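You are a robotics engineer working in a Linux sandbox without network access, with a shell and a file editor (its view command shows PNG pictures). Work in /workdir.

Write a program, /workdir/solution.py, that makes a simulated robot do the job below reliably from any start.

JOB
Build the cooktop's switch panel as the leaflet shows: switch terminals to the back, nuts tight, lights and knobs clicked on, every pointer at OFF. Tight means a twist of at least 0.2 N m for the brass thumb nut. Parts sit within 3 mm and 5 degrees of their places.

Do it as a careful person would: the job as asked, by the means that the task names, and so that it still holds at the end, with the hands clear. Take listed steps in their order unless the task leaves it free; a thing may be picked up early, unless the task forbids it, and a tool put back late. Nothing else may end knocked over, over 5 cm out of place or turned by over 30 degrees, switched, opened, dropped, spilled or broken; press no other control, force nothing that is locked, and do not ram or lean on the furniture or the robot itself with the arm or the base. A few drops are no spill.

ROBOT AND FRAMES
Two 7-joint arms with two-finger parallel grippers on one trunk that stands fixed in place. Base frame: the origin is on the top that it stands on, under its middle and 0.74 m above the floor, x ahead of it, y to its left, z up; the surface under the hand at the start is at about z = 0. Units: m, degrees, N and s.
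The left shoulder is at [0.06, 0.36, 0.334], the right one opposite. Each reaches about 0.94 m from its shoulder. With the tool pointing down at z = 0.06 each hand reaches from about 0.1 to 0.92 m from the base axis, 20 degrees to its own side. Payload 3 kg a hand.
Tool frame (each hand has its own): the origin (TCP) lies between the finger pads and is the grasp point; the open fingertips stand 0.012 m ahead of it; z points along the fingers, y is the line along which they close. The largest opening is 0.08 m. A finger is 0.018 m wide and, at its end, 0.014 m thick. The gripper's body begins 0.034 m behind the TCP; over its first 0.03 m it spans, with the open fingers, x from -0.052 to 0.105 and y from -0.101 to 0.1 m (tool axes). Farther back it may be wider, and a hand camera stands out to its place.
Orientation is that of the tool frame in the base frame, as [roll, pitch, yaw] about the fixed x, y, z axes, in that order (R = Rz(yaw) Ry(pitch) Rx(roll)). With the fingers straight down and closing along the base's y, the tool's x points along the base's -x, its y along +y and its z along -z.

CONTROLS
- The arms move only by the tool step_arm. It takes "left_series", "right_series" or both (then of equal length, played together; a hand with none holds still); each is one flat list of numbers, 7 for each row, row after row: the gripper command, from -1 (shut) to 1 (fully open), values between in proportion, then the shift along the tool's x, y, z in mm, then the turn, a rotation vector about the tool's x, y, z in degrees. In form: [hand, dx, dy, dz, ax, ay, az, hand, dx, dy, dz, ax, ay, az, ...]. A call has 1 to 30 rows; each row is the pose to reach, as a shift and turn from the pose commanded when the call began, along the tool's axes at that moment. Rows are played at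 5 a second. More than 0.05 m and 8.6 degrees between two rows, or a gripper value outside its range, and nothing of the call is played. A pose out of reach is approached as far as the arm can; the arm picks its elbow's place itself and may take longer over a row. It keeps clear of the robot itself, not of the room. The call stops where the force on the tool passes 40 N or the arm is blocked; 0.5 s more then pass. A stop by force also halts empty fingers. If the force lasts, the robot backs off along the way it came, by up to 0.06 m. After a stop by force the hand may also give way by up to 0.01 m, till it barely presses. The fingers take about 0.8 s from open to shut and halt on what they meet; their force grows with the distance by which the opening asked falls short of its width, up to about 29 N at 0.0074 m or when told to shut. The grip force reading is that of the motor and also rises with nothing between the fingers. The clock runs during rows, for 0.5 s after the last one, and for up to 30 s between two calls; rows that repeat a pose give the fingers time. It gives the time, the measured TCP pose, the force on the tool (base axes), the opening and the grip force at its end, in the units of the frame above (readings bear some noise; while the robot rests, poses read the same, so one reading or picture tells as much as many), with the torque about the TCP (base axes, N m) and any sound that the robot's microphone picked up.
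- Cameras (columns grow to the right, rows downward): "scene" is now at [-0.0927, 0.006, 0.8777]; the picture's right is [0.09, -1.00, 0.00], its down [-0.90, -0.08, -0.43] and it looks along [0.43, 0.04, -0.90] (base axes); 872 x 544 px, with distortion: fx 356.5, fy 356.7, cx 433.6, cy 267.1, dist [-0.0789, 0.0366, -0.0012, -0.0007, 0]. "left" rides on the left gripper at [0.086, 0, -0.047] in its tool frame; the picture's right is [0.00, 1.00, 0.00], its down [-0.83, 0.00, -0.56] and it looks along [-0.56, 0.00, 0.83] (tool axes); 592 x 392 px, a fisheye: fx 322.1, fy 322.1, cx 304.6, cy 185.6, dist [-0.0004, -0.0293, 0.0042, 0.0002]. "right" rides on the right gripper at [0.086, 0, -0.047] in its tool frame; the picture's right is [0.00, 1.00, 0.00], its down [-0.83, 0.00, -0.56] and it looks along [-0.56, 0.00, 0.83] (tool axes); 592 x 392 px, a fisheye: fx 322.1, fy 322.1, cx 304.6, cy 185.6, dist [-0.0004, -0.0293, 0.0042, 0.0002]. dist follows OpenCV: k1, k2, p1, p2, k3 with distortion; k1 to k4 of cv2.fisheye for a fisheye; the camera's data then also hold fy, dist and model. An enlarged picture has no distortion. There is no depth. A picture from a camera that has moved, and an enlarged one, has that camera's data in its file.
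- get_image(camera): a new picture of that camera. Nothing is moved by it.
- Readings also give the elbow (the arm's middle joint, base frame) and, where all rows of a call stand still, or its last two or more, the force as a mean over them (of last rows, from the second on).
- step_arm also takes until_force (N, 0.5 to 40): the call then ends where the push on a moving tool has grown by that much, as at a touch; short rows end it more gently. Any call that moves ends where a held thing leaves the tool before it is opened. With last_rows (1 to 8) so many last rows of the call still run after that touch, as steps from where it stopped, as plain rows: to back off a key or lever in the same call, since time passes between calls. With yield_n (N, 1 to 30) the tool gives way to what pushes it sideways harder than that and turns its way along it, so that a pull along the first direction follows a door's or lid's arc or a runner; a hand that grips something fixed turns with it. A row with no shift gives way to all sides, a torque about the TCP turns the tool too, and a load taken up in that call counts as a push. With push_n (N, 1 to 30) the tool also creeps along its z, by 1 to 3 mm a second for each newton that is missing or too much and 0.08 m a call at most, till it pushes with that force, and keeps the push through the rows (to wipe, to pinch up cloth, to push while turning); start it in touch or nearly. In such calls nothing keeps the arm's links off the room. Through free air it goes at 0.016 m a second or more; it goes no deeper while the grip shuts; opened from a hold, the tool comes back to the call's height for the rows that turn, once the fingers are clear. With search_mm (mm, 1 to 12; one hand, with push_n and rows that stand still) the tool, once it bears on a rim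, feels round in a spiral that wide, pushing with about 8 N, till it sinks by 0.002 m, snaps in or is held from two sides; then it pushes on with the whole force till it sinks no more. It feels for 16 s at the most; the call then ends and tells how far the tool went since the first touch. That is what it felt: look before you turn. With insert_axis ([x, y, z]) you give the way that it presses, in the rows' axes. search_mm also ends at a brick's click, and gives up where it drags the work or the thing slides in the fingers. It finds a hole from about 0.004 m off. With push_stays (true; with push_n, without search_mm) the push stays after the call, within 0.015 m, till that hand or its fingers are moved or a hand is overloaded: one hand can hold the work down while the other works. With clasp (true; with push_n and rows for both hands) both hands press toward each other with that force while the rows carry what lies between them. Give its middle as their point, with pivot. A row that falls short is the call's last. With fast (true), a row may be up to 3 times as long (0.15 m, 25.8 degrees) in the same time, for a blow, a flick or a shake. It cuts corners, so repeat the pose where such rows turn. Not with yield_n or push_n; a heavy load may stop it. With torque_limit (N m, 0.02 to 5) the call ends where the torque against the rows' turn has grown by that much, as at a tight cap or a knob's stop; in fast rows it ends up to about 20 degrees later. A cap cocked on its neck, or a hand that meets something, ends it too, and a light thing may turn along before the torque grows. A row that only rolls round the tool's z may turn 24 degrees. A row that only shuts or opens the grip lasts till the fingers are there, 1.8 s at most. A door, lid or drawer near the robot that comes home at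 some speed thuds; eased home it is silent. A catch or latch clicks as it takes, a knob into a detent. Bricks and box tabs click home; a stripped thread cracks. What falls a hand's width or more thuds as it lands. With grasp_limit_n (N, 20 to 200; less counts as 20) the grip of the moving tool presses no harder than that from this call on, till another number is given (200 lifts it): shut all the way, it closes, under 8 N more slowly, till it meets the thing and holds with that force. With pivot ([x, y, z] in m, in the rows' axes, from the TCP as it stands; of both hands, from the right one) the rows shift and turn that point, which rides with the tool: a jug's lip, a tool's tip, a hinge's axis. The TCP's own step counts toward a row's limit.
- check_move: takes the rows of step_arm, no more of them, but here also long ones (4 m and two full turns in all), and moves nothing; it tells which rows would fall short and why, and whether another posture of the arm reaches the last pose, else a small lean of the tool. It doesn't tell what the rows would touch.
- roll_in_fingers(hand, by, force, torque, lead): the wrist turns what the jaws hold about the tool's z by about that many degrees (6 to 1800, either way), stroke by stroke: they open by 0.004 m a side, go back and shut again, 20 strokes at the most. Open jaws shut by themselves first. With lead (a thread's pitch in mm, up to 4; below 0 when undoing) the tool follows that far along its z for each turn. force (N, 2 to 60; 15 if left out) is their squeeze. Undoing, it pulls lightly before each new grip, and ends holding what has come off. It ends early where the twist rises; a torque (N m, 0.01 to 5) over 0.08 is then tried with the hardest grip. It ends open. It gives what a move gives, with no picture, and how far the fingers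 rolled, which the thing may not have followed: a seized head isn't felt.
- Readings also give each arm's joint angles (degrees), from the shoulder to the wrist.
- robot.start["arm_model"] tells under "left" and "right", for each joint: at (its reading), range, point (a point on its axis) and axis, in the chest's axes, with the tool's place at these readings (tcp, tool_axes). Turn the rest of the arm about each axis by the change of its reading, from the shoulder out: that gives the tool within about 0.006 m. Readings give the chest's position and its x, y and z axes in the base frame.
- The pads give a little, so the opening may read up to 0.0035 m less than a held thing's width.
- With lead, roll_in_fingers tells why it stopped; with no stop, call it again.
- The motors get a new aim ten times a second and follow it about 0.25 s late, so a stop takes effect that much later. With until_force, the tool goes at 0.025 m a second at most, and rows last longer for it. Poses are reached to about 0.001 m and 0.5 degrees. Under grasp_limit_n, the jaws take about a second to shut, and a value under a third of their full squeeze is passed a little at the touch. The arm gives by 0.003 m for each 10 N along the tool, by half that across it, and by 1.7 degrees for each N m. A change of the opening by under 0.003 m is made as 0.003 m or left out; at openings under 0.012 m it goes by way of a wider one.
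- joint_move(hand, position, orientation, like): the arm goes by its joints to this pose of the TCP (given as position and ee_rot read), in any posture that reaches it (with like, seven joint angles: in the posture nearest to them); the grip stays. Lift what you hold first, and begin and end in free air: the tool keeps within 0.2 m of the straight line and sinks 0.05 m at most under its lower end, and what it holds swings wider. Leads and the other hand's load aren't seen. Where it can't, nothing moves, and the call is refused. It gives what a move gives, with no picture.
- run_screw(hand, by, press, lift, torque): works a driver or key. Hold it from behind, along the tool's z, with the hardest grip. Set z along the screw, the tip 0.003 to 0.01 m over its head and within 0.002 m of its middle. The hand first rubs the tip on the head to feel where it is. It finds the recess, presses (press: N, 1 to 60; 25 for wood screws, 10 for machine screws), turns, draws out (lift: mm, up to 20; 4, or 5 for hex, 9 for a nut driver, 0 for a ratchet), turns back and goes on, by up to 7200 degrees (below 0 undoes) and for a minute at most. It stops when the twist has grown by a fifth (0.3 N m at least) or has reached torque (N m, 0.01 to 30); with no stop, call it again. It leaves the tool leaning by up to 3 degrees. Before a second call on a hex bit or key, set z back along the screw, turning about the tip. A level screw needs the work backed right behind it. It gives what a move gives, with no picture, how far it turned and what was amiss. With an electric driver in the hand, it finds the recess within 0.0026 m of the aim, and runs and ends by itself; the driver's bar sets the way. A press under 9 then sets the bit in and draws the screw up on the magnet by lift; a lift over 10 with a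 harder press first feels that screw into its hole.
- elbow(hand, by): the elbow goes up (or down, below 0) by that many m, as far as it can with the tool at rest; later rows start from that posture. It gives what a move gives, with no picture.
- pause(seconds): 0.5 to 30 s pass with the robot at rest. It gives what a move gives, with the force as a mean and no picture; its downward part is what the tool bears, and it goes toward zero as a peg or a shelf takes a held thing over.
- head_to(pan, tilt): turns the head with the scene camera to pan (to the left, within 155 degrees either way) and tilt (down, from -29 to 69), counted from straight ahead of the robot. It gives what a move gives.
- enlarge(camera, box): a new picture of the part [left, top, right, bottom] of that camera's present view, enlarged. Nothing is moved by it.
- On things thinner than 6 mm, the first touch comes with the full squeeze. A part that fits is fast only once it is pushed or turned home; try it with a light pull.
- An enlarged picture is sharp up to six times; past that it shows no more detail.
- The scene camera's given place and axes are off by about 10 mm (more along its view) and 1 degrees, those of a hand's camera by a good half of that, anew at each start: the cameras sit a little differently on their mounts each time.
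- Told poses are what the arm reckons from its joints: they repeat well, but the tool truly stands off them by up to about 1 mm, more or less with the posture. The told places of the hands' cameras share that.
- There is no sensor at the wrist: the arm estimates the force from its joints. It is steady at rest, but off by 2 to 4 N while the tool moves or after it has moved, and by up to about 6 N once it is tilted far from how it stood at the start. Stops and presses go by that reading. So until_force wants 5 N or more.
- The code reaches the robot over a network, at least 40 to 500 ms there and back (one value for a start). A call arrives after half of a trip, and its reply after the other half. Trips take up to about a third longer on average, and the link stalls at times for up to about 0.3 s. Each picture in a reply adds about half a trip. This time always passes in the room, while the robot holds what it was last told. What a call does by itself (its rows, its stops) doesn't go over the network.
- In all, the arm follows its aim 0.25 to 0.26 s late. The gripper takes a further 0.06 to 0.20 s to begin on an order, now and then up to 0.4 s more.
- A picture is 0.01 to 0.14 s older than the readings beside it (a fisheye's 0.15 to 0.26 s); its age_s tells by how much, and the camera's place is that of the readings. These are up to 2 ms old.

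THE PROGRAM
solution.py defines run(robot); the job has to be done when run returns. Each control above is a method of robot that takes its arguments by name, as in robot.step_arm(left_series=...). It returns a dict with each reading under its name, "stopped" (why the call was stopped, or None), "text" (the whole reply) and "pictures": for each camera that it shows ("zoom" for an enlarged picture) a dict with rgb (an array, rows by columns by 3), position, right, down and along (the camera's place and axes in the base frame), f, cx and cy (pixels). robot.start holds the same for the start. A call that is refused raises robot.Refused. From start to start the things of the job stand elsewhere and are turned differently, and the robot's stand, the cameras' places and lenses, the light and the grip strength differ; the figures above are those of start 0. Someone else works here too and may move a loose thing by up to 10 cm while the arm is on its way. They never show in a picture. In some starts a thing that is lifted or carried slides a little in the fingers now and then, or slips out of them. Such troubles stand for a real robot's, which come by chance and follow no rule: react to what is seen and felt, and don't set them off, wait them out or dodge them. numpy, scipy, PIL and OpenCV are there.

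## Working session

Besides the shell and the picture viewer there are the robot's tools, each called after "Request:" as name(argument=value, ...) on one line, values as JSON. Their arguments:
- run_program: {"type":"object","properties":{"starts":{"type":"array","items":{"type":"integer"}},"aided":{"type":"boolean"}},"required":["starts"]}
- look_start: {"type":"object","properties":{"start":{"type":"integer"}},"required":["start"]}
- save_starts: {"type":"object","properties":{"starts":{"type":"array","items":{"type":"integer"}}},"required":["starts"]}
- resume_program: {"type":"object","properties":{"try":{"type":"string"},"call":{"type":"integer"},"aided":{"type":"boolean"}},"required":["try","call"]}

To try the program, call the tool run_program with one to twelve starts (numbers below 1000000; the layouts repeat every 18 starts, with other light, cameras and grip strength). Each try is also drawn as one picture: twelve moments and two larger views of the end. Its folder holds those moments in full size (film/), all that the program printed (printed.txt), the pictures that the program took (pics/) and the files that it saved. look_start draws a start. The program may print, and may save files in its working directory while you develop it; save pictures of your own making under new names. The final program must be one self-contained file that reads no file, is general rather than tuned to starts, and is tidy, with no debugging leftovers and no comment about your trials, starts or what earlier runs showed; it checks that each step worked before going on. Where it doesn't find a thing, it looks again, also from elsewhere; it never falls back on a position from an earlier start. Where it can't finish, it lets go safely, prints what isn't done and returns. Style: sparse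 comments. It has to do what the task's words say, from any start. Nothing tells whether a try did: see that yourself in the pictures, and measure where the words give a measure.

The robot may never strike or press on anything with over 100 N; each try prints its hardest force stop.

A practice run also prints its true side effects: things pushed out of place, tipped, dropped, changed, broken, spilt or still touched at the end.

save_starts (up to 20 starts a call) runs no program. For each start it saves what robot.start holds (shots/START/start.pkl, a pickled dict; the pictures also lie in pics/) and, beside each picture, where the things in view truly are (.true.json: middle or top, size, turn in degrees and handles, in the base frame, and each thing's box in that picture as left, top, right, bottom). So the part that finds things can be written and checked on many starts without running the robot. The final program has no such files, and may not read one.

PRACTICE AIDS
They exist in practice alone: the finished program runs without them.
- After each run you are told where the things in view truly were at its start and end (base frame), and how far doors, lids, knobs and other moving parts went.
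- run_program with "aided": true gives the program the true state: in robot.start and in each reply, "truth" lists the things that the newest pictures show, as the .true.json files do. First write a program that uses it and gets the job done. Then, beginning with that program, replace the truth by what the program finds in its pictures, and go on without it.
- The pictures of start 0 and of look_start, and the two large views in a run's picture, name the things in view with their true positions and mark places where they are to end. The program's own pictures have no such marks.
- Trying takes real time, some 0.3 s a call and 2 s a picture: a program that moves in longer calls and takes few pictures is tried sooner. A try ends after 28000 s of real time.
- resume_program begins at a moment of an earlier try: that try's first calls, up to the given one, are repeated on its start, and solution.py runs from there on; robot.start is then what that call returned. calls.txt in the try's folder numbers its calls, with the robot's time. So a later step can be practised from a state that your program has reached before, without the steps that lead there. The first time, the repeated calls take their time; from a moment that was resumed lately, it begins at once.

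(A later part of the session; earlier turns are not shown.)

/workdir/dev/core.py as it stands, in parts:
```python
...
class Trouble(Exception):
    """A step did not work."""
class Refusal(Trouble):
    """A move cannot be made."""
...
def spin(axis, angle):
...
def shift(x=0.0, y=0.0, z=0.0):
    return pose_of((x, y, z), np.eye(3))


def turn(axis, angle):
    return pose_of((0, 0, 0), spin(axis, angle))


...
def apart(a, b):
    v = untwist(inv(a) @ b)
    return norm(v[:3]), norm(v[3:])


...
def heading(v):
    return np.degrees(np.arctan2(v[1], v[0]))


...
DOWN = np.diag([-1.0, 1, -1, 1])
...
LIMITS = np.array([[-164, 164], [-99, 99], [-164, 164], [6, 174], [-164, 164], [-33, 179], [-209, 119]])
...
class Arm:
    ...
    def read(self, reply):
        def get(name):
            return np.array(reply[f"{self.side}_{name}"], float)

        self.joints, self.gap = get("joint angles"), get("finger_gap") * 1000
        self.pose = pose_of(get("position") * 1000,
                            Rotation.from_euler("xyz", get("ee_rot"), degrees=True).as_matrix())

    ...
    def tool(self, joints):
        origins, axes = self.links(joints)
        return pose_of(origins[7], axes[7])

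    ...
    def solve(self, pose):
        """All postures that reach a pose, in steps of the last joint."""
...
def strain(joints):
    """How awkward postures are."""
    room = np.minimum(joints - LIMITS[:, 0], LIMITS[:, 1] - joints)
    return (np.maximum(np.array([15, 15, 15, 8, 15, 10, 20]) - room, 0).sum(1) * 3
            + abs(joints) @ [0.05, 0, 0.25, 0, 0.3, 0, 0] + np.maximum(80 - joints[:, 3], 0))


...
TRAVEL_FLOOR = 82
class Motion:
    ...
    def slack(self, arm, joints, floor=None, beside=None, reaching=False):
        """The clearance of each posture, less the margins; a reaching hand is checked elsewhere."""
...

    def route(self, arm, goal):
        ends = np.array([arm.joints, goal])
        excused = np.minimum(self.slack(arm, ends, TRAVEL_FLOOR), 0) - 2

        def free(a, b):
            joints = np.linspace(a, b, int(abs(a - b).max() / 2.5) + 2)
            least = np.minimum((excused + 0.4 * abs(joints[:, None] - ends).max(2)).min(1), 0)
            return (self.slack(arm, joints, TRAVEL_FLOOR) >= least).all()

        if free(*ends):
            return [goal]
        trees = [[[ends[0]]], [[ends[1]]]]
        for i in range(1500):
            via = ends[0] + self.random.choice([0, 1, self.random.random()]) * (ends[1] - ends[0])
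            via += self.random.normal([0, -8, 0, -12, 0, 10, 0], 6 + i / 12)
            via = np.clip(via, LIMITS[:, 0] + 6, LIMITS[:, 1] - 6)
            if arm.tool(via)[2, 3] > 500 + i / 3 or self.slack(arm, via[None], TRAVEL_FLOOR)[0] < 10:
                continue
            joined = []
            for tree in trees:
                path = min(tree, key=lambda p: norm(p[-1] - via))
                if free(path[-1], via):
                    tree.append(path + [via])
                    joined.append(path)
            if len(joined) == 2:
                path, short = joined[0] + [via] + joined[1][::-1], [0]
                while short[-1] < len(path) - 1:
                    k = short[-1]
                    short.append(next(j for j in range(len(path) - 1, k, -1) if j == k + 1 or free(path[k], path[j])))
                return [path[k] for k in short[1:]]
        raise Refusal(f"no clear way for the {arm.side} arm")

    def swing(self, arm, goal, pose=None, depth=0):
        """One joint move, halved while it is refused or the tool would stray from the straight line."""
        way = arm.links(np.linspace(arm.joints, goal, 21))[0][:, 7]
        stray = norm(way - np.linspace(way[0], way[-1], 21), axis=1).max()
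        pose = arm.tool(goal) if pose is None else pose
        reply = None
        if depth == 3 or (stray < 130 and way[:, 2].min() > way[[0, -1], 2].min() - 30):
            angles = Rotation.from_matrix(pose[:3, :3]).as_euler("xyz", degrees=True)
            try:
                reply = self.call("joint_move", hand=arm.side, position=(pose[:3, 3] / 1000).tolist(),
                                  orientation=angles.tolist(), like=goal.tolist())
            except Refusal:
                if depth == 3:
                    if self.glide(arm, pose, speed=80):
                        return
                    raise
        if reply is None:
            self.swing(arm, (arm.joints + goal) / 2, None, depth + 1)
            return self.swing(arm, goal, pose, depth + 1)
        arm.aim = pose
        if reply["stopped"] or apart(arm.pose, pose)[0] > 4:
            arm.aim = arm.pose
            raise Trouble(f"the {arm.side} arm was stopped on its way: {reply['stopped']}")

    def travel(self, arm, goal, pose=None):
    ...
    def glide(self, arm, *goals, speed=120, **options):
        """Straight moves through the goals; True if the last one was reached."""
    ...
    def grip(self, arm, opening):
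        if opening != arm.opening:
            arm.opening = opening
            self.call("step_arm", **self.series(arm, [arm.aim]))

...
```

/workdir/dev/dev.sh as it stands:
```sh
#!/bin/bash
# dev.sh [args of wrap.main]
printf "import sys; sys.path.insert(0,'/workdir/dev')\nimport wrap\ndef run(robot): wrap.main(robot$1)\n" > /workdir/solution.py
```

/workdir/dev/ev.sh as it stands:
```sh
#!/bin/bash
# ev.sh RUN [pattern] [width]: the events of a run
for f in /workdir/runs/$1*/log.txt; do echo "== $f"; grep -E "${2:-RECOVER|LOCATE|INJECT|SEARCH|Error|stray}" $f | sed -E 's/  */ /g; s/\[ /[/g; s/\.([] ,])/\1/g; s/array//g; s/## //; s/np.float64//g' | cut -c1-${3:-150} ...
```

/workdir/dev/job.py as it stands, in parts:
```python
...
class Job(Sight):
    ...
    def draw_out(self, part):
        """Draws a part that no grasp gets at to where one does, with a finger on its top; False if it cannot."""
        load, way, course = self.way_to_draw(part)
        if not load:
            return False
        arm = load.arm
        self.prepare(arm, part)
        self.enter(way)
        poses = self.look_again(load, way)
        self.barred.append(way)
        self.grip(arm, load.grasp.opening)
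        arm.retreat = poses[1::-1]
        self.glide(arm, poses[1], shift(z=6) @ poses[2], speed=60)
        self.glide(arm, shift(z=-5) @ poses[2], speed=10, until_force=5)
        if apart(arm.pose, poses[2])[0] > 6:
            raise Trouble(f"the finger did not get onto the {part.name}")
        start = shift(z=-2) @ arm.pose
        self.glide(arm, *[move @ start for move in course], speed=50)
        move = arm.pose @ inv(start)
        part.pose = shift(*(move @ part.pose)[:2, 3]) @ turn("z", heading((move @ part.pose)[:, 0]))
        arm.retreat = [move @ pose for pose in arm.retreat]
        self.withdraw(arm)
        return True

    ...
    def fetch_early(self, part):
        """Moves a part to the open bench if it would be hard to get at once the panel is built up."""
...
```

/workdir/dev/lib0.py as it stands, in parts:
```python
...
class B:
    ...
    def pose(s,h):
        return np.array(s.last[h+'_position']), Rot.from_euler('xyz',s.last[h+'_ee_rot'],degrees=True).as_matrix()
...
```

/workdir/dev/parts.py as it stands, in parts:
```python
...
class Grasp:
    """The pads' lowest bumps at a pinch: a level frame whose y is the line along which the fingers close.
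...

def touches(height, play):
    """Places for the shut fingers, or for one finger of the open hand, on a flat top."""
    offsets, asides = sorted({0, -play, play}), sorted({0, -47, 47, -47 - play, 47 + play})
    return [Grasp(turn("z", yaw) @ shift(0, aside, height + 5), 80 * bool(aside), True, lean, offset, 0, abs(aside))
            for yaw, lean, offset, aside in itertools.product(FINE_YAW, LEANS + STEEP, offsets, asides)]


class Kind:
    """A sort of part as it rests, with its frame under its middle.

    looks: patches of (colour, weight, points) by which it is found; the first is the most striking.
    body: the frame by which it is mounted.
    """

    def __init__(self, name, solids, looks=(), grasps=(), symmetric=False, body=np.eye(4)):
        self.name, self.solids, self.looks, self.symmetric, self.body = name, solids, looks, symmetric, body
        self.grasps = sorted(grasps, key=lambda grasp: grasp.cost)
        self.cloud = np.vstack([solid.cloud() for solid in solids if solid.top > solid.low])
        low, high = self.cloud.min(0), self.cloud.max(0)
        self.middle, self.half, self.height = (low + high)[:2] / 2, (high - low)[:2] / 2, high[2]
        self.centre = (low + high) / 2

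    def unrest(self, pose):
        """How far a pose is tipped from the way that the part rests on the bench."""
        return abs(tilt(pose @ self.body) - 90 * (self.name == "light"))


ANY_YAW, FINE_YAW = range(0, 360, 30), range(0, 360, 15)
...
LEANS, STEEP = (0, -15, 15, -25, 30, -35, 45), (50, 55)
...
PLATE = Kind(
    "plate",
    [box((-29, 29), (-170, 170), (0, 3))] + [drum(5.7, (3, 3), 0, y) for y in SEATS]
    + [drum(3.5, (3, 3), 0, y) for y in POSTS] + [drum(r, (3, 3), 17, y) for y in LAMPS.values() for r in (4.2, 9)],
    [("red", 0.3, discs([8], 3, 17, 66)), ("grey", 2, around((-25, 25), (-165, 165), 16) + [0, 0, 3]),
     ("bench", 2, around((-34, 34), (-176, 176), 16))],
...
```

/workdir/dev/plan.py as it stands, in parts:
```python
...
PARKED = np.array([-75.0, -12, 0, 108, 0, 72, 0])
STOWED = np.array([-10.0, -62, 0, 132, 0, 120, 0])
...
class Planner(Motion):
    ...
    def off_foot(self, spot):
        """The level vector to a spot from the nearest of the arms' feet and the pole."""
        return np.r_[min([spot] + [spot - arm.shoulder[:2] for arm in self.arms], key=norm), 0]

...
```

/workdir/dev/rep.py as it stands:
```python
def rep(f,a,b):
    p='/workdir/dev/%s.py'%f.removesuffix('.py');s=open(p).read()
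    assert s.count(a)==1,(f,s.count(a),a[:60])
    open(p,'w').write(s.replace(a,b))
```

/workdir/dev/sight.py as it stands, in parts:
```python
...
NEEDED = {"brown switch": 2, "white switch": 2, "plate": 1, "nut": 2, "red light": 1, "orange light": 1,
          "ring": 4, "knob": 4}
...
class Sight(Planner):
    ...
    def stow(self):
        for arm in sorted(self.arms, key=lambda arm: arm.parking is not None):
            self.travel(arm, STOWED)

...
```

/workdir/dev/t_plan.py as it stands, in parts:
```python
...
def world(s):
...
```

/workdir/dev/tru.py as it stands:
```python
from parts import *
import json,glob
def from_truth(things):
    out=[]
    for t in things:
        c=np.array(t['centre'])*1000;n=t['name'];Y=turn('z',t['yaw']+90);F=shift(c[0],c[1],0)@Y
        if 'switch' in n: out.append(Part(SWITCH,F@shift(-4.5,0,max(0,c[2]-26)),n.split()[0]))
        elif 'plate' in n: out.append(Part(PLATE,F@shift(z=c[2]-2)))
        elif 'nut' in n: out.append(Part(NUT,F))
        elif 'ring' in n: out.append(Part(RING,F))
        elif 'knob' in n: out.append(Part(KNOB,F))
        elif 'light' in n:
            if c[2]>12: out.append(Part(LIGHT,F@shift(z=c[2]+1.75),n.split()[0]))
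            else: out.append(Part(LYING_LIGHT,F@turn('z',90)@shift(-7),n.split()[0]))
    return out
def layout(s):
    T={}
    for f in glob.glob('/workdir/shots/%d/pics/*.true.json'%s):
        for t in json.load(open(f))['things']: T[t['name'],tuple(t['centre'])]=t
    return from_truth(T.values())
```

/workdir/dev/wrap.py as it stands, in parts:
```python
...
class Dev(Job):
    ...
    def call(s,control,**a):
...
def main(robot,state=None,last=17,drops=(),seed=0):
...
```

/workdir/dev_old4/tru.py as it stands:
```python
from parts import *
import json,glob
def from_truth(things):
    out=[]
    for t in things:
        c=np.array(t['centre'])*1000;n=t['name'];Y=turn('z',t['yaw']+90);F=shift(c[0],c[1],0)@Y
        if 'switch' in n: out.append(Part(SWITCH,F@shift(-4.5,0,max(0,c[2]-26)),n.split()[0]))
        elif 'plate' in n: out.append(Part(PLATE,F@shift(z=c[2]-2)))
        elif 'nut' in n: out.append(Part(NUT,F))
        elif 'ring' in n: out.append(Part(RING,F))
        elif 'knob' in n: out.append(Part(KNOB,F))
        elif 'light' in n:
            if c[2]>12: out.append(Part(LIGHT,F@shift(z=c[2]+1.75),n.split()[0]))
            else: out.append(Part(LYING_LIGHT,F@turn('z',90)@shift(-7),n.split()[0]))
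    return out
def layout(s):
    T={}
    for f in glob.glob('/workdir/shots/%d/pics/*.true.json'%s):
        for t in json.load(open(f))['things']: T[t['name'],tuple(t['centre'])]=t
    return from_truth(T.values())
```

View /workdir/pics/t.png

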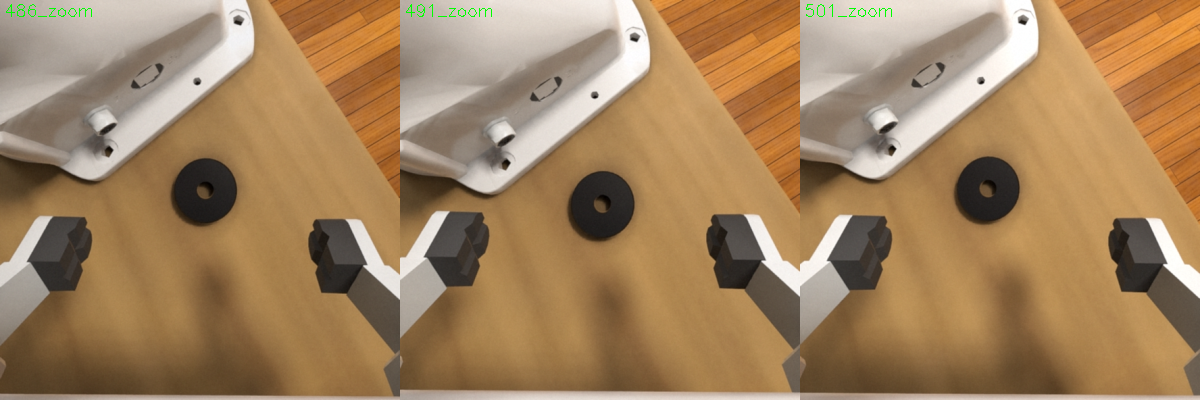

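```bash
cd /workdir/dev; python - <<'EOF'
from rep import rep
s=open('core.py').read()
a=s.index('    def route(self, arm, goal):');b=s.index('    def swing(self')
s=s[:a]+'''    def route(self, arm, goal):
        ends = np.array([arm.joints, goal])
        excused = np.minimum(self.slack(arm, ends, TRAVEL_FLOOR), 0) - 2

        def free(a, b):
            joints = np.linspace(a, b, int(abs(a - b).max() / 2.5) + 2)
            least = np.minimum((excused + 0.15 * abs(joints[:, None] - ends).max(2)).min(1), 0)
            return (self.slack(arm, joints, TRAVEL_FLOOR) >= least).all()

        def nudged(joints, mean, spread, count):
            return np.clip(joints + self.random.normal(mean, spread, (count, 7)), LIMITS[:, 0] + 4, LIMITS[:, 1] - 4)

        def roomier(path):
            """A path with one more step, to where the arm has more room."""
            vias = nudged(path[-1], 0, self.random.uniform(4, 14), 120)
            vias = vias[np.argsort(-self.slack(arm, vias, TRAVEL_FLOOR))[:6]]
            return next((path + [via] for via in vias if free(path[-1], via)), path)

        if free(*ends):
            return [goal]
        trees = [[[ends[0]]], [[ends[1]]]]
        for i in range(1500):
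            if i % 20 == 19:
                for tree in trees:
                    cramped = [path for path in tree[-3:] if self.slack(arm, path[-1][None], TRAVEL_FLOOR)[0] < 25]
                    tree += [roomier(path) for path in cramped[-1:]]
            via = ends[0] + self.random.choice([0, 1, self.random.random()]) * (ends[1] - ends[0])
            via = nudged(via, [0, -8, 0, -12, 0, 10, 0], 6 + i / 12, 1)[0]
            if arm.tool(via)[2, 3] > 500 + i / 3 or self.slack(arm, via[None], TRAVEL_FLOOR)[0] < 10:
                continue
            joined = []
            for tree in trees:
                path = min(tree, key=lambda p: norm(p[-1] - via))
                if free(path[-1], via):
                    tree.append(path + [via])
                    joined.append(path)
            if len(joined) == 2:
                path, short = joined[0] + [via] + joined[1][::-1], [0]
                while short[-1] < len(path) - 1:
                    k = short[-1]
                    short.append(next(j for j in range(len(path) - 1, k, -1) if j == k + 1 or free(path[k], path[j])))
                return [path[k] for k in short[1:]]
        raise Refusal(f"no clear way for the {arm.side} arm")

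'''+s[b:]
open('core.py','w').write(s)
EOF
cat > /tmp/r2.py <<'EOF'
import sys;sys.path.insert(0,'/workdir/dev')
from t_plan import *
np.set_printoptions(precision=1,suppress=True,linewidth=200)
j=world(5);a=j.arms[1];j.arms[0].joints=np.r_[60,-12,-135,108,0,72,0.]
G=np.array([[39.4,-17.5,64.2,172.4,35.2,66.3,-6.],[22.9,-29.6,78.1,172.,50.7,75.8,-11.],[24.4,-56.5,91.8,168.2,60.3,95.8,-28.5],[-154.5,25.5,-105.9,172.5,47.8,72.5,-8.5]])
for g in G:
    for start in (PARKED,STOWED,G[0]):
        out=[]
        for k in range(4):
            a.joints=start;t=time.time()
            try: r=j.route(a,g);out.append('%d/%.0f %.1fs'%(len(r),abs(np.diff([start,*r],axis=0)).max(1).sum(),time.time()-t))
            except Refusal: out.append('fail %.1fs'%(time.time()-t))
        print(out)
EOF
python /tmp/r2.py
```

```text
['2/114 0.2s', '2/114 0.4s', '4/156 0.3s', '2/122 0.2s']
['2/76 0.0s', '2/84 0.1s', '2/77 0.2s', '2/75 0.0s']
['1/0 0.0s', '1/0 0.0s', '1/0 0.0s', '1/0 0.0s']
['7/362 1.3s', '2/130 0.5s', '2/134 0.1s', '7/406 1.1s']
['3/111 0.6s', '4/125 0.7s', '2/117 0.5s', '4/110 0.2s']
['1/16 0.0s', '1/16 0.0s', '1/16 0.0s', '1/16 0.0s']
['4/171 0.5s', '6/274 0.9s', '5/336 0.8s', '6/335 0.8s']
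['3/121 0.4s', '4/158 0.2s', '4/150 0.2s', '5/213 0.4s']
['7/292 1.1s', '7/250 0.5s', '2/51 0.6s', '3/104 0.7s']
['3/132 0.5s', '4/348 1.8s', '6/283 1.4s', '6/312 1.0s']
['4/314 1.7s', '4/181 0.4s', '4/311 1.4s', '6/344 1.2s']
['7/553 2.7s', '7/382 1.9s', '3/223 0.5s', '7/449 2.4s']
```

```bash
cd /workdir/dev; sed -i 's/excused + 0.15 \*/excused + 0.4 */' core.py; python /tmp/r2.py;  sed -i 's/excused + 0.4 \*/excused + 0.25 */' core.py; python /tmp/r2.py
```

```text
['3/156 0.4s', '2/114 0.3s', '3/145 1.1s', '2/126 0.1s']
['2/87 0.2s', '2/118 0.2s', '2/75 0.1s', '3/103 0.1s']
['1/0 0.0s', '1/0 0.0s', '1/0 0.0s', '1/0 0.0s']
['6/374 3.2s', '5/226 0.9s', '4/123 4.6s', '7/512 5.1s']
['8/268 3.2s', '4/128 0.4s', '4/102 0.9s', '4/223 4.2s']
['1/16 0.0s', '1/16 0.0s', '1/16 0.0s', '1/16 0.0s']
['6/228 0.8s', '5/249 1.3s', '5/197 0.4s', '7/401 2.1s']
['6/190 0.8s', '4/224 0.8s', '5/376 1.8s', '4/205 0.7s']
['4/125 0.5s', '8/304 0.9s', '8/313 1.1s', '6/297 0.9s']
['7/482 3.1s', '6/353 3.1s', '4/122 2.0s', 'fail 5.3s']
['fail 5.8s', 'fail 6.0s', 'fail 5.8s', 'fail 5.8s']
['9/437 6.0s', '8/418 3.5s', 'fail 6.5s', 'fail 6.9s']
['2/114 0.2s', '2/114 0.4s', '2/128 0.5s', '2/114 0.0s']
['2/85 0.1s', '2/80 0.1s', '2/92 0.1s', '2/99 0.2s']
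['1/0 0.0s', '1/0 0.0s', '1/0 0.0s', '1/0 0.0s']
['4/160 0.8s', '5/322 2.3s', '3/220 1.7s', '2/126 0.5s']
['3/115 0.1s', '6/293 1.2s', '3/146 0.9s', '4/162 0.3s']
['1/16 0.0s', '1/16 0.0s', '1/16 0.0s', '1/16 0.0s']
['4/233 1.1s', '5/355 1.2s', '4/226 0.6s', '6/269 0.8s']
['5/239 0.5s', '4/247 1.4s', '5/273 1.1s', '4/149 0.2s']
['4/136 0.6s', '5/322 1.6s', '4/162 0.7s', '7/211 0.7s']
['3/118 0.9s', '7/325 1.2s', '4/137 0.6s', '6/281 1.6s']
['5/316 2.4s', '4/181 0.6s', '4/173 0.4s', '4/177 0.7s']
['9/454 1.8s', '4/211 1.0s', '7/501 3.6s', '7/495 3.0s']
```

```bash
cd /workdir/dev; python - <<'EOF'
from rep import rep
s=open('parts.py').read()
a=s.index('def touches(');b=s.index('class Kind:')
s=s[:a]+'''def touches(height, play):
    """Places where the shut fingers, or one finger of the open hand, press on a flat top."""
    offsets, asides = sorted({0, -play, play}), sorted({0, -47, 47, -47 - play, 47 + play})
    return [Grasp(turn("z", yaw) @ shift(0, aside, height - 2.7 + abs(spin("y", lean)[2]) @ (3.5, 0, 3.6)),
                  80 * bool(aside), True, lean, offset, 0, abs(aside))
            for yaw, lean, offset, aside in itertools.product(FINE_YAW, LEANS + STEEP, offsets, asides)]


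'''+s[b:]
open('parts.py','w').write(s)
rep('job','''        self.glide(arm, poses[1], shift(z=6) @ poses[2], speed=60)
        self.glide(arm, shift(z=-5) @ poses[2], speed=10, until_force=5)
        if apart(arm.pose, poses[2])[0] > 6:
            raise Trouble(f"the finger did not get onto the {part.name}")
        start = shift(z=-2) @ arm.pose
        self.glide(arm, *[move @ start for move in course], speed=50)
        move = arm.pose @ inv(start)
        part.pose = shift(*(move @ part.pose)[:2, 3]) @ turn("z", heading((move @ part.pose)[:, 0]))
        arm.retreat = [move @ pose for pose in arm.retreat]
''','''        if self.glide(arm, poses[1], speed=60):
            self.glide(arm, poses[2], speed=20, until_force=25)
        if apart(arm.pose, poses[2])[0] > 5:
            raise Trouble(f"the finger did not get onto the {part.name}")
        arm.aim = poses[2]
        self.glide(arm, *[move @ poses[2] for move in course], speed=50)
        move = min(course, key=lambda move: apart(arm.pose, move @ poses[2])[0])
        part.pose, arm.retreat = move @ part.pose, [move @ pose for pose in arm.retreat]
''')
EOF
```

```text
(no output)
```

```bash
cd /workdir/dev; python - <<'EOF'
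from rep import rep
rep('job','''        if self.glide(arm, poses[1], speed=60):
            self.glide(arm, poses[2], speed=20, until_force=25)
        if apart(arm.pose, poses[2])[0] > 5:
            raise Trouble(f"the finger did not get onto the {part.name}")
        arm.aim = poses[2]
        self.glide(arm, *[move @ poses[2] for move in course], speed=50)
''','''        if not self.glide(arm, poses[1], shift(z=7) @ poses[2], speed=60):
            raise Trouble(f"the finger did not get onto the {part.name}")
        self.glide(arm, *[move @ poses[2] for move in course], speed=60)
''')
rep('wrap','''def main(robot,state=None,last=17,drops=(),seed=0):''','''def main(robot,state=None,last=17,drops=(),seed=0,fetch=False):''')
rep('wrap','''    R=np.random''','''    if fetch:
        for p in [p for p in j.parts if p.name in NEEDED and p.kind is not PLATE]:
            j.troubles=0
            if norm(j.off_foot(p.spot))<175:
                for _ in range(3):
                    Q=[q for q in j.parts if q.name==p.name and norm(q.spot-p.spot)<80 and norm(j.off_foot(q.spot))<175]
                    if Q: j.fetch_early(Q[0])
    R=np.random''')
rep('job','''        del self.parts[-index:]
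''','''        del self.parts[len(self.parts) - index:]
''')
EOF
./dev.sh ",last=0,fetch=True"
```

```text
(no output)
```

Request:
run_program(starts=[23,13], aided=true)

```text
start 23: the program ran to its end; ended at 199 s after 106 calls; force stops 0; side effects: none; picture: runs/044_start23/film.png
truly, at the start (base frame, m): brown burner switch middle [0.126, 0.205, 0.026], turned -101.0 degrees; white burner switch middle [0.243, 0.309, 0.026], turned -81.0 degrees; brown burner switch middle [0.31, 0.235, 0.026], turned -147.0 degrees; white burner switch middle [0.347, 0.357, 0.026], turned 31.0 degrees; dial plate middle [0.393, -0.012, 0.018], turned -86.0 degrees; dial ring middle [0.088, -0.038, 0.005], turned -76.0 degrees; dial ring middle [0.486, -0.376, 0.005], turned -114.0 degrees; dial ring middle [0.439, -0.45, 0.005], turned -150.0 degrees; dial ring middle [0.003, -0.225, 0.005], turned -137.0 degrees; brass thumb nut middle [0.272, -0.366, 0.008], turned 66.0 degrees; brass thumb nut middle [0.205, -0.483, 0.008], turned 74.0 degrees; red pilot light middle [0.462, 0.358, 0.006], turned -95.0 degrees; orange pilot light middle [0.409, 0.188, 0.007], turned -62.0 degrees; burner knob middle [0.357, -0.236, 0.012], turned 3.0 degrees; burner knob middle [0.374, -0.32, 0.012], turned -146.0 degrees; burner knob middle [0.517, -0.29, 0.012], turned -96.0 degrees
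truly, at the end (base frame, m): brown burner switch middle [0.126, 0.205, 0.026], turned -101.0 degrees; white burner switch middle [0.243, 0.309, 0.026], turned -81.0 degrees; brown burner switch middle [0.31, 0.235, 0.026], turned -147.0 degrees; white burner switch middle [0.347, 0.357, 0.026], turned 31.0 degrees; dial plate middle [0.393, -0.012, 0.018], turned -86.0 degrees; dial ring middle [0.088, -0.038, 0.005], turned -76.0 degrees; dial ring middle [0.486, -0.376, 0.005], turned -114.0 degrees; dial ring middle [0.439, -0.45, 0.005], turned -150.0 degrees; dial ring middle [0.332, -0.514, 0.005], turned 135.0 degrees; brass thumb nut middle [0.272, -0.366, 0.008], turned 66.0 degrees; brass thumb nut middle [0.205, -0.483, 0.008], turned 74.0 degrees; red pilot light middle [0.462, 0.358, 0.006], turned -95.0 degrees; orange pilot light middle [0.461, -0.243, 0.007], turned -95.0 degrees; burner knob middle [0.357, -0.236, 0.012], turned 3.0 degrees; burner knob middle [0.374, -0.32, 0.012], turned -146.0 degrees; burner knob middle [0.517, -0.29, 0.012], turned -96.0 degrees
done at 198.6 []

start 13: the program ran to its end; ended at 265 s after 109 calls; force stops 1, the hardest at 40 N; side effects: none; picture: runs/044_start13/film.png
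truly, at the start (base frame, m): brown burner switch middle [0.177, 0.105, 0.026], turned -18.0 degrees; white burner switch middle [0.291, 0.144, 0.026], turned 163.0 degrees; brown burner switch middle [0.401, 0.076, 0.026], turned -178.0 degrees; white burner switch middle [0.391, 0.152, 0.026], turned -75.0 degrees; dial plate middle [0.418, -0.14, 0.018], turned -93.0 degrees; dial ring middle [0.178, -0.376, 0.005], turned -135.0 degrees; dial ring middle [0.516, -0.183, 0.005], turned 85.0 degrees; dial ring middle [0.5, -0.462, 0.005], turned -162.0 degrees; dial ring middle [0.287, -0.421, 0.005], turned -85.0 degrees; brass thumb nut middle [0.3, -0.529, 0.008], turned -134.0 degrees; red pilot light middle [0.517, 0.086, 0.006], turned 46.0 degrees; orange pilot light middle [0.523, 0.017, 0.007], turned 136.0 degrees; burner knob middle [0.534, -0.355, 0.012], turned -107.0 degrees; burner knob middle [0.395, -0.473, 0.012], turned -128.0 degrees; burner knob middle [0.425, -0.362, 0.012], turned 178.0 degrees; burner knob middle [0.58, -0.524, 0.012], turned 84.0 degrees
truly, at the end (base frame, m): brown burner switch middle [0.177, 0.105, 0.026], turned -18.0 degrees; white burner switch middle [0.291, 0.144, 0.026], turned 163.0 degrees; brown burner switch middle [0.401, 0.076, 0.026], turned -178.0 degrees; white burner switch middle [0.391, 0.152, 0.026], turned -75.0 degrees; dial plate middle [0.418, -0.14, 0.018], turned -93.0 degrees; dial ring middle [0.142, -0.157, 0.005], turned -60.0 degrees; dial ring middle [0.516, -0.183, 0.005], turned 85.0 degrees; dial ring middle [0.5, -0.462, 0.005], turned -162.0 degrees; dial ring middle [0.287, -0.421, 0.005], turned -85.0 degrees; brass thumb nut middle [0.146, -0.603, 0.008], turned 117.0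 degrees; brass thumb nut middle [0.3, -0.529, 0.008], turned -134.0 degrees; red pilot light middle [0.517, 0.086, 0.006], turned 46.0 degrees; orange pilot light middle [0.523, 0.017, 0.007], turned 136.0 degrees; burner knob middle [0.534, -0.355, 0.012], turned -107.0 degrees; burner knob middle [0.395, -0.473, 0.012], turned -128.0 degrees; burner knob middle [0.425, -0.362, 0.012], turned 178.0 degrees
Trying again: the ring is not where it was.
Trying again: the ring is not where it was.
done at 264.4 []
```

```bash
cd /workdir; awk '/DRAW|PICK/{f=1} f' runs/044_start13/log.txt | sed -E 's/  */ /g' | cut -c1-200 | head -62; echo; dev/ev.sh 044_start23 "NOTE|PICK" 420 | tail -12
```

```text
[55 126s] ## DRAW ring [ 177.63 -375.73]
[56 134s] joint_move r [ 189.2 -381.6 103. ] gap 79.9 F [ 1.1 1. -1.7] Tz 0.1 J[-34. -5. 16. 171. 10. 64. 1.]
[58 134s] enlarge {'camera': 'right', 'box': [130, 113, 484, 392]}
[58 134s] ## NOTE | ring [ 178. -376. 0.] 0 sc0.96 true-est [ 0.4 -0.4 0.8] yaw -45.0
[60 138s] step_arm r [ 189.3 -381.9 103. ] gap 0.0 F [ 1.2 0.9 -1.5] Tz 0.09 
[61 141s] step_arm r [ 188.5 -382. 26.8] gap 0.0 F [-0.2 0.6 -0.4] Tz 0.07 
[62 143s] step_arm r [ 198.9 -438.4 20.1] gap 0.0 F [-2. 3.5 -0.1] Tz -0.01 
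[63 145s] step_arm r [ 199.3 -438.2 103.6] gap 0.0 F [-1.8 3.5 -2.1] Tz 0.01 
[63 145s] ## DRAWN True [ 191.19 -428.48]
[63 145s] ## PICK ring right [ 191.19 -428.48] cost 63 ('staging', array([ 423.8 , -625.15]), 'tilt 0')
[64 161s] joint_move r [ 193.4 -428.9 102.9] gap 0.0 F [-1.8 0.7 -0.9] Tz -0.06 J[-21. -6. -4. 170. -4. 61. -1.]
[66 163s] step_arm r [ 193.4 -429. 102.8] gap 79.9 F [-1.8 0.7 -0.9] Tz -0.07 
[67 163s] enlarge {'camera': 'right', 'box': [138, 121, 472, 392]}
[67 163s] ## NOTE | ring [ 174. -376. 0.] 0 sc0.85 | ring [ 286. -421. 0.] 0 sc0.79 
[67 163s] ## RECOVER the ring is not where it was
[68 167s] pause {'seconds': 0.5}
[68 167s] ## CHECKPOINT 0 call 68 16:18:57
[68 167s] ## DRAW ring [ 173.52 -375.87]
[69 172s] joint_move r [ 185.2 -382.2 107.7] gap 79.9 F [ 1.1 1.3 -0.3] Tz 0.21 J[-44. -2. 24. 168. 9. 68. 2.]
[71 172s] enlarge {'camera': 'right', 'box': [136, 135, 483, 392]}
[71 172s] ## NOTE | ring [ 173. -376. 0.] 0 sc1.00 true-est [0.7 0.4 0.8] yaw -44.0
[73 177s] step_arm r [ 185.3 -382.4 107.6] gap 0.0 F [ 1.1 1.3 -0.3] Tz 0.18 
[74 179s] step_arm r [ 185.1 -383.1 26.5] gap 0.0 F [-0.5 1.7 0.3] Tz 0.11 
[75 182s] step_arm r [ 199.1 -440.4 20. ] gap 0.0 F [ 0.9 1.5 -1.4] Tz 0.15 
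[76 184s] step_arm r [ 199.4 -439.9 107.6] gap 0.0 F [ 0.4 3.1 -0.2] Tz 0.21 
[76 184s] ## DRAWN True [ 190.38 -429.84]
[76 184s] ## PICK ring right [ 190.38 -429.84] cost 64 ('staging', array([ 423.8 , -625.15]), 'tilt 0')
[77 200s] joint_move r [ 192.2 -431.2 103.4] gap 0.0 F [-0.1 1.8 0.6] Tz 0.17 J[-30. -6. -2. 170. 3. 61. 1.]
[79 202s] step_arm r [ 192.3 -431.2 103.3] gap 79.7 F [0. 1.8 0.6] Tz 0.18 
[80 202s] enlarge {'camera': 'right', 'box': [124, 106, 487, 392]}
[80 202s] ## NOTE | ring [ 182. -396. 0.] 0 sc0.97 | ring [ 286. -421. 0.] 0 sc0.84 
[80 202s] ## RECOVER the ring is not where it was
[80 202s] ## DRAW ring [ 182.3 -395.59]
[81 208s] joint_move r [ 185.4 -395.5 102.8] gap 79.7 F [ 1. 1. -2.1] Tz 0.05 J[-17. -5. 10. 171. -6. 64. -3.]
[83 208s] enlarge {'camera': 'right', 'box': [168, 170, 445, 392]}
[83 208s] ## NOTE | ring [ 182. -395. 0.] 0 sc0.99 true-est [ 0.6 -0.5 0.8] yaw -52.0
[85 212s] step_arm r [ 185.3 -395.4 103. ] gap 0.0 F [ 1.1 0.8 -2.1] Tz 0.07 
[86 215s] step_arm r [ 184.8 -395.2 26.9] gap 0.0 F [-0.1 1.5 0.2] Tz 0.0 
[87 217s] step_arm r [ 182. -422.5 23.5] gap 0.0 F [-0.3 2.7 -0.2] Tz 0.17 stopped in row 6 (right hand): the force on the tool passed its limit at 40 N (the readings are from after the 
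[88 219s] step_arm r [ 181.7 -418.4 103.3] gap 0.0 F [-0.7 0.9 -0.3] Tz 0.01 
[88 219s] ## DRAWN True [ 179.02 -418.48]
[88 219s] ## PICK ring right [ 179.02 -418.48] cost 122 ('staging', array([ 143.23, -155.92]), 'tilt 0')
[89 233s] joint_move r [ 182.6 -423.3 103. ] gap 0.0 F [0.4 3.3 0. ] Tz 0.15 J[-92. -16. 59. 172. 27. 64. -7.]
[91 236s] step_arm r [ 182.6 -423.2 102.9] gap 79.9 F [ 0.3 3.3 -0.2] Tz 0.14 
[92 236s] enlarge {'camera': 'right', 'box': [125, 100, 489, 392]}
[92 236s] ## NOTE | ring [ 178. -421. 0.] 0 sc0.89 true-est [ 1. -0.3 0.8] yaw -63.0
[94 239s] step_arm r [ 182.6 -423.2 102.9] gap 58.0 F [ 0.3 3.4 -0.2] Tz 0.15 
[95 241s] step_arm r [ 181.9 -425.1 45.8] gap 58.0 F [0.7 1. 0.9] Tz 0.06 
[96 243s] step_arm r {'until_force': 10} [ 182.1 -425.3 16. ] gap 58.0 F [-1.6 2.4 0.6] Tz 0.19 
[97 245s] step_arm r [ 182.1 -425.3 16.1] gap 39.8 F [-1.7 2.4 0.7] Tz 0.2 
[98 247s] step_arm r [ 181.8 -424.9 27.7] gap 39.8 F [0.4 1.8 0. ] Tz 0.16 
[99 247s] check_move right hand would fall short: row 2, 3, 4, 5, 6, 7, 8, 9, 10, 11, 12, 13, 14, 15, 16, 17, 18, 19, 20, 21, 22, 23 (row 2: the arm would meet the robot's body; short by 0.007 m and 2
[100 247s] check_move right hand would fall short: row 2, 3, 4, 5, 6, 7, 8, 9, 10, 11, 12, 13, 14, 15, 16, 17, 18, 19, 20, 21 (row 2: the arm would meet the robot's body; short by 0.009 m and 8.0 degr
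[101 247s] check_move right hand would fall short: row 2, 3, 4, 5, 6, 7, 8, 9, 10, 11, 12, 13, 14, 15, 16, 17, 18, 19, 20, 21, 22, 23 (row 2: the arm would meet the robot's body; short by 0.007 m and 
[102 247s] check_move right hand would fall short: row 2, 3, 4, 5, 6, 7, 8, 9, 10, 11, 12, 13, 14, 15, 16, 17, 18, 19, 20, 21 (row 2: the arm would meet the robot's body; short by 0.009 m and 8.0 degr
[102 247s] ## LINE None
[103 251s] step_arm r [ 181.9 -424.7 102.6] gap 39.8 F [ 0.2 0.1 -2.6] Tz 0.09 
[104 256s] joint_move r [ 148.1 -151.5 110.1] gap 39.8 F [-1. 2.3 -1.8] Tz 0.23 J[ 22. 2. 37. 158. 10. 65. 6.]
[106 259s] step_arm r [ 147.7 -151.6 27.4] gap 39.8 F [-1. 1.6 -0.9] Tz -0.02 
[107 261s] step_arm r {'until_force': 5} [ 147.8 -151.6 16.4] gap 39.8 F [-1.4 1.7 0.8] Tz 0.09 stopped in row 5 (right hand): TOUCH 
[108 262s] step_arm r [ 147.8 -151.7 16.4] gap 49.7 F [-1.3 1.5 0. ] Tz 0.08 
[109 264s] step_arm r [ 146.9 -151.7 110. ] gap 49.7 F [-1.6 0.8 -0.7] Tz 0.02 

[52 75s] NOTE | orange light [410 182 0] 114 sc0.63 | brown switch [308 237 0] -58 sc0.61 | knob [511 -281 0] -7 sc0.57 | knob [355 -228 0] 97 sc0.57 | plate [390 -9 16] 4 sc0.54 | knob [589 -262 0] 109 sc0.48 
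[52 75s] NOTE | ring [9 -217 0] 0 sc0.66 | brown switch [125 205 0] -11 sc0.65 | brown switch [308 237 0] -58 sc0.61 
[52 75s] NOTE | plate [390 -11 16] 4 sc0.71 | white switch [239 306 0] 9 sc0.64 | red light [466 355 0] 165 sc0.62 | orange light [410 182 0] 114 sc0.63 | white switch [350 351 0] 123 sc0.55 | brown switch [308 237 0] -58 sc0.61 | holder [411 264 0] -0 sc0.44 
[52 75s] NOTE | brown switch [125 205 0] -11 sc0.65 | white switch [349 351 0] 123 sc0.59 | white switch [239 306 0] 9 sc0.64 | brown switch [308 237 0] -58 sc0.61 
[52 75s] NOTE | nut [271 -355 0] 0 sc0.97 | ring [481 -364 0] 0 sc0.71 | ring [435 -436 0] 0 sc0.66 | knob [511 -281 0] -7 sc0.57 | knob [355 -228 0] 97 sc0.57 | knob [371 -310 0] -49 sc0.46 | knob [589 -262 0] 109 sc0.48 
[52 75s] NOTE | nut [271 -355 0] 0 sc0.97 | ring [9 -217 0] 0 sc0.66 | knob [355 -228 0] 93 sc0.61 
[55 97s] NOTE | nut [204 -483 0] 0 sc0.99 | nut [272 -366 0] 0 sc0.94 
[58 106s] NOTE | white switch [239 307 0] 9 sc0.70 | white switch [349 353 0] 122 sc0.69 | brown switch [308 238 0] -58 sc0.61 
[58 106s] PICK orange light left [409.9 181.89] cost 7 ('staging', ([453.37, -240.8 ]), 'tilt 0')
[61 114s] NOTE | holder [413 265 0] -180 sc0.71 | orange light [412 182 0] 117 sc0.55 true-est [-0.3 -0.7 0.5] yaw -88.5
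[77 139s] PICK ring right [8.54 -216.92] cost 132 ('staging', ([333.57, -514.8 ]), 'tilt 0')
[87 174s] NOTE | ring [3 -224 0] 0 sc0.85 true-est [-0.1 -0.5 0.8] yaw -47.0
```

```bash
cd /workdir/dev; cat > x_drag.py <<'EOF'
import sys;sys.path.insert(0,'/workdir/dev')
from wrap import *
def main(robot,V):
    j=Dev(robot);a=j.arms[1];j.stow();p=np.array([500.,-462,0])
    def where():
        j.call('get_image',camera='right')
        T=[np.array(t['centre'])*1000 for t in j.truth if 'ring' in t['name']]
        return min(T,key=lambda c:norm(c[:2]-p[:2]))*[1,1,0]
    top=shift(*p)@shift(z=130)@DOWN;q=a.solve(top);j.travel(a,q[strain(q).argmin()],top);p=where()
    for op,lean,roll,ox,oy,depth,ax in V:
        R=DOWN@turn('y',lean)@turn('x',roll)
        y=op/2+7*(op>0) if not roll else op/2+14
        c=min([np.array([x,s*y,12.]) for x in ((9,-9) if lean else (0,)) for s in (1,-1)],key=lambda c:(R[:3,:3]@c)[2])
        tool=shift(*p)@shift(ox,oy,8.7-depth)@R@shift(*-c)
        d=np.zeros(3);d[ax]=30*(-1 if (p-[480,-480,0])[ax]>0 else 1)
        j.grip(a,op);j.glide(a,shift(z=35)@tool,speed=120);j.glide(a,shift(z=7)@tool,tool,speed=60)
        r=j.call('pause',seconds=.5);z=a.pose[2,3]-tool[2,3];f=np.array(r['right_ft_force'])
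        ok=j.glide(a,shift(*d)@tool,speed=50);r=j.call('pause',seconds=.5);z2=a.pose[2,3]-tool[2,3]
        j.glide(a,shift(z=60)@a.aim);n=where()
        print('op%d lean%d roll%d off(%d,%d) d%.1f %s'%(op,lean,roll,ox,oy,depth,d[:2]),'-> %s'%(n-p)[:2].round(),'dz %.1f %.1f'%(z,z2),f.round(),np.round(r['right_ft_force']),'' if ok else 'STOP');p=n
EOF
cat > /workdir/solution.py <<'EOF'
import sys; sys.path.insert(0,'/workdir/dev')
import x_drag
V=[(op,lean,0,ox,0,d,ax) for op,lean,ox in ((0,0,0),(0,30,0),(0,30,10),(0,50,10),(80,30,0),(80,30,10),(80,50,10)) for d in (1,2.7) for ax in (0,1)]
V+=[(80,lean,roll,0,0,d,ax) for lean,roll in ((30,12),(45,20)) for d in (2,3.5) for ax in (0,1,1)]
def run(robot): x_drag.main(robot,V)
EOF
```

```text
(no output)
```

Request:
run_program(starts=[13], aided=true)

```text
start 13: the program ran to its end; ended at 429 s after 287 calls; force stops 2, the hardest at 40 N; side effects: none; picture: runs/045_start13/film.png
truly, at the start (base frame, m): brown burner switch middle [0.177, 0.105, 0.026], turned -18.0 degrees; white burner switch middle [0.291, 0.144, 0.026], turned 163.0 degrees; brown burner switch middle [0.401, 0.076, 0.026], turned -178.0 degrees; white burner switch middle [0.391, 0.152, 0.026], turned -75.0 degrees; dial plate middle [0.418, -0.14, 0.018], turned -93.0 degrees; dial ring middle [0.178, -0.376, 0.005], turned -135.0 degrees; dial ring middle [0.516, -0.183, 0.005], turned 85.0 degrees; dial ring middle [0.5, -0.462, 0.005], turned -162.0 degrees; dial ring middle [0.287, -0.421, 0.005], turned -85.0 degrees; brass thumb nut middle [0.3, -0.529, 0.008], turned -134.0 degrees; red pilot light middle [0.517, 0.086, 0.006], turned 46.0 degrees; orange pilot light middle [0.523, 0.017, 0.007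], turned 136.0 degrees; burner knob middle [0.534, -0.355, 0.012], turned -107.0 degrees; burner knob middle [0.395, -0.473, 0.012], turned -128.0 degrees; burner knob middle [0.425, -0.362, 0.012], turned 178.0 degrees; burner knob middle [0.58, -0.524, 0.012], turned 84.0 degrees
truly, at the end (base frame, m): brown burner switch middle [0.177, 0.105, 0.026], turned -18.0 degrees; white burner switch middle [0.291, 0.144, 0.026], turned 163.0 degrees; brown burner switch middle [0.401, 0.076, 0.026], turned -178.0 degrees; white burner switch middle [0.391, 0.152, 0.026], turned -75.0 degrees; dial plate middle [0.418, -0.14, 0.018], turned -93.0 degrees; dial ring middle [0.178, -0.376, 0.005], turned -135.0 degrees; dial ring middle [0.516, -0.183, 0.005], turned 85.0 degrees; dial ring middle [0.457, -0.496, 0.005], turned -166.0 degrees; dial ring middle [0.287, -0.421, 0.005], turned -85.0 degrees; brass thumb nut middle [0.146, -0.603, 0.008], turned 117.0 degrees; brass thumb nut middle [0.3, -0.529, 0.008], turned -134.0 degrees; red pilot light middle [0.517, 0.086, 0.006], turned 46.0 degrees; orange pilot light middle [0.523, 0.017, 0.007], turned 136.0 degrees; burner knob middle [0.534, -0.355, 0.012], turned -107.0 degrees; burner knob middle [0.395, -0.473, 0.012], turned -128.0 degrees; burner knob middle [0.425, -0.362, 0.012], turned 178.0 degrees
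.] -> [0. 0.] dz 3.2 -3.9 [-1.  0. 12.] [-2.  3. -1.] STOP
op0 lean50 roll0 off(10,0) d2.7 [  0. -30.] -> [-1. -7.] dz 3.2 2.9 [-0.  3.  6.] [-0. 10. 16.] STOP
op80 lean30 roll0 off(0,0) d1.0 [30.  0.] -> [26.  0.] dz 1.4 1.4 [-0.  2.  5.] [-1.  2.  9.] 
op80 lean30 roll0 off(0,0) d1.0 [ 0. 30.] -> [ 0. 23.] dz 1.3 1.3 [-1.  3.  5.] [-0. -0.  5.] 
op80 lean30 roll0 off(0,0) d2.7 [30.  0.] -> [29. -1.] dz 2.6 3.1 [-4.  2.  8.] [-5.  1.  4.] 
op80 lean30 roll0 off(0,0) d2.7 [  0. -30.] -> [  1. -29.] dz 2.7 2.7 [-4.  2.  8.] [-1.  4.  7.] STOP
op80 lean30 roll0 off(10,0) d1.0 [-30.   0.] -> [-25.   0.] dz 1.6 1.6 [-3.  2.  3.] [0. 2. 3.] 
op80 lean30 roll0 off(10,0) d1.0 [ 0. 30.] -> [ 1. 25.] dz 1.4 1.6 [-1.  3.  5.] [-3.  0.  7.] 
op80 lean30 roll0 off(10,0) d2.7 [-30.   0.] -> [-29.  -1.] dz 2.9 2.5 [-2.  2.  7.] [ 2.  3. 14.] STOP
op80 lean30 roll0 off(10,0) d2.7 [  0. -30.] -> [  0. -29.] dz 2.7 2.6 [-3.  3.  9.] [-2.  6. 14.] STOP
op80 lean50 roll0 off(10,0) d1.0 [30.  0.] -> [0. 1.] dz 1.3 0.4 [-1.  2.  6.] [-0.  1. -1.] 
op80 lean50 roll0 off(10,0) d1.0 [ 0. 30.] -> [0. 0.] dz 1.3 0.3 [-2.  3.  2.] [-3. -0.  0.] 
op80 lean50 roll0 off(10,0) d2.7 [30.  0.] -> [0. 0.] dz 2.6 -2.1 [-0.  1. 10.] [-2.  0.  2.] 
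op80 lean50 roll0 off(10,0) d2.7 [ 0. 30.] -> [0. 1.] dz 2.5 0.3 [-2.  2. 10.] [ 0.  1. -3.] 
op80 lean30 roll12 off(0,0) d2.0 [30.  0.] -> [25.  0.] dz 1.1 1.1 [-2.  2.  4.] [-4.  3.  3.] 
op80 lean30 roll12 off(0,0) d2.0 [ 0. 30.] -> [ 0. 26.] dz 0.9 0.7 [-1.  3.  3.] [-2.  1. -1.] 
op80 lean30 roll12 off(0,0) d2.0 [  0. -30.] -> [  0. -24.] dz 0.9 1.7 [-2.  1.  5.] [-1.  4.  5.] 
op80 lean30 roll12 off(0,0) d3.5 [-30.   0.] -> [-26.  -1.] dz 2.1 2.6 [-2.  1.  6.] [2. 4. 5.] STOP
op80 lean30 roll12 off(0,0) d3.5 [ 0. 30.] -> [ 0. 26.] dz 2.3 1.6 [-3.  2.  6.] [-2. -1.  4.] 
op80 lean30 roll12 off(0,0) d3.5 [  0. -30.] -> [  0. -28.] dz 2.3 2.7 [-2.  3.  7.] [-2.  4.  7.] 
op80 lean45 roll20 off(0,0) d2.0 [30.  0.] -> [26.  0.] dz 1.0 1.1 [-1.  1.  0.] [-4.  2.  5.] 
op80 lean45 roll20 off(0,0) d2.0 [ 0. 30.] -> [ 1. 27.] dz 0.9 0.5 [-1.  2.  4.] [-2.  1.  1.] 
op80 lean45 roll20 off(0,0) d2.0 [  0. -30.] -> [  0. -27.] dz 1.1 1.1 [-2.  1.  4.] [-1.  3.  5.] 
op80 lean45 roll20 off(0,0) d3.5 [-30.   0.] -> [-27.  -2.] dz 1.8 1.8 [-2.  1.  8.] [2. 1. 7.] 
op80 lean45 roll20 off(0,0) d3.5 [ 0. 30.] -> [ 1. 26.] dz 2.0 0.9 [-3.  2.  7.] [-2. -1.  3.] 
op80 lean45 roll20 off(0,0) d3.5 [  0. -30.] -> [  0. -27.] dz 2.2 2.5 [-3.  3.  8.] [-2.  3.  6.]
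```

```bash
cd /workdir; head -16 runs/045_start13/printed.txt
```

```text
op0 lean0 roll0 off(0,0) d1.0 [-30.   0.] -> [-18. -52.] dz 0.2 0.4 [1. 2. 1.] [ 1.  0. -0.] 
op0 lean0 roll0 off(0,0) d1.0 [ 0. 30.] -> [ 2. 18.] dz 1.6 1.8 [-2.  2.  7.] [-0.  2.  1.] STOP
op0 lean0 roll0 off(0,0) d2.7 [-30.   0.] -> [-29.  -2.] dz 3.5 3.5 [-5.  1. 10.] [ 6.  0. 16.] STOP
op0 lean0 roll0 off(0,0) d2.7 [ 0. 30.] -> [ 0. 24.] dz 3.7 3.3 [-0.  1. -2.] [-2. -3. 10.] STOP
op0 lean30 roll0 off(0,0) d1.0 [30.  0.] -> [24. -1.] dz 1.4 1.7 [-2.  0.  3.] [-1.  2.  4.] 
op0 lean30 roll0 off(0,0) d1.0 [  0. -30.] -> [  0. -21.] dz 1.6 1.6 [1. 1. 4.] [1. 2. 6.] 
op0 lean30 roll0 off(0,0) d2.7 [30.  0.] -> [27. -2.] dz 3.2 3.3 [-1.  2. 10.] [-6.  3. 18.] STOP
op0 lean30 roll0 off(0,0) d2.7 [ 0. 30.] -> [ 1. 27.] dz 3.2 3.3 [-2.  3. 10.] [-1. -2. 15.] STOP
op0 lean30 roll0 off(10,0) d1.0 [-30.   0.] -> [-27.   0.] dz 1.4 1.5 [-4.  3.  8.] [1. 1. 4.] 
op0 lean30 roll0 off(10,0) d1.0 [  0. -30.] -> [  1. -25.] dz 1.5 1.6 [-3.  1.  7.] [-2.  3.  3.] 
op0 lean30 roll0 off(10,0) d2.7 [-30.   0.] -> [-28.   0.] dz 3.1 3.2 [-2.  4. 11.] [ 4.  3. 14.] STOP
op0 lean30 roll0 off(10,0) d2.7 [ 0. 30.] -> [ 2. 28.] dz 3.3 3.1 [-3.  3. 11.] [-0. -4. 18.] STOP
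op0 lean50 roll0 off(10,0) d1.0 [30.  0.] -> [0. 0.] dz 1.3 -0.2 [-2.  2.  7.] [-3.  3.  0.] 
op0 lean50 roll0 off(10,0) d1.0 [  0. -30.] -> [ 0. -7.] dz 1.4 1.3 [-1.  1.  8.] [-1.  4.  6.] 
op0 lean50 roll0 off(10,0) d2.7 [30.  0.] -> [0. 0.] dz 3.2 -3.9 [-1.  0. 12.] [-2.  3. -1.] STOP
op0 lean50 roll0 off(10,0) d2.7 [  0. -30.] -> [-1. -7.] dz 3.2 2.9 [-0.  3.  6.] [-0. 10. 16.] STOP
```

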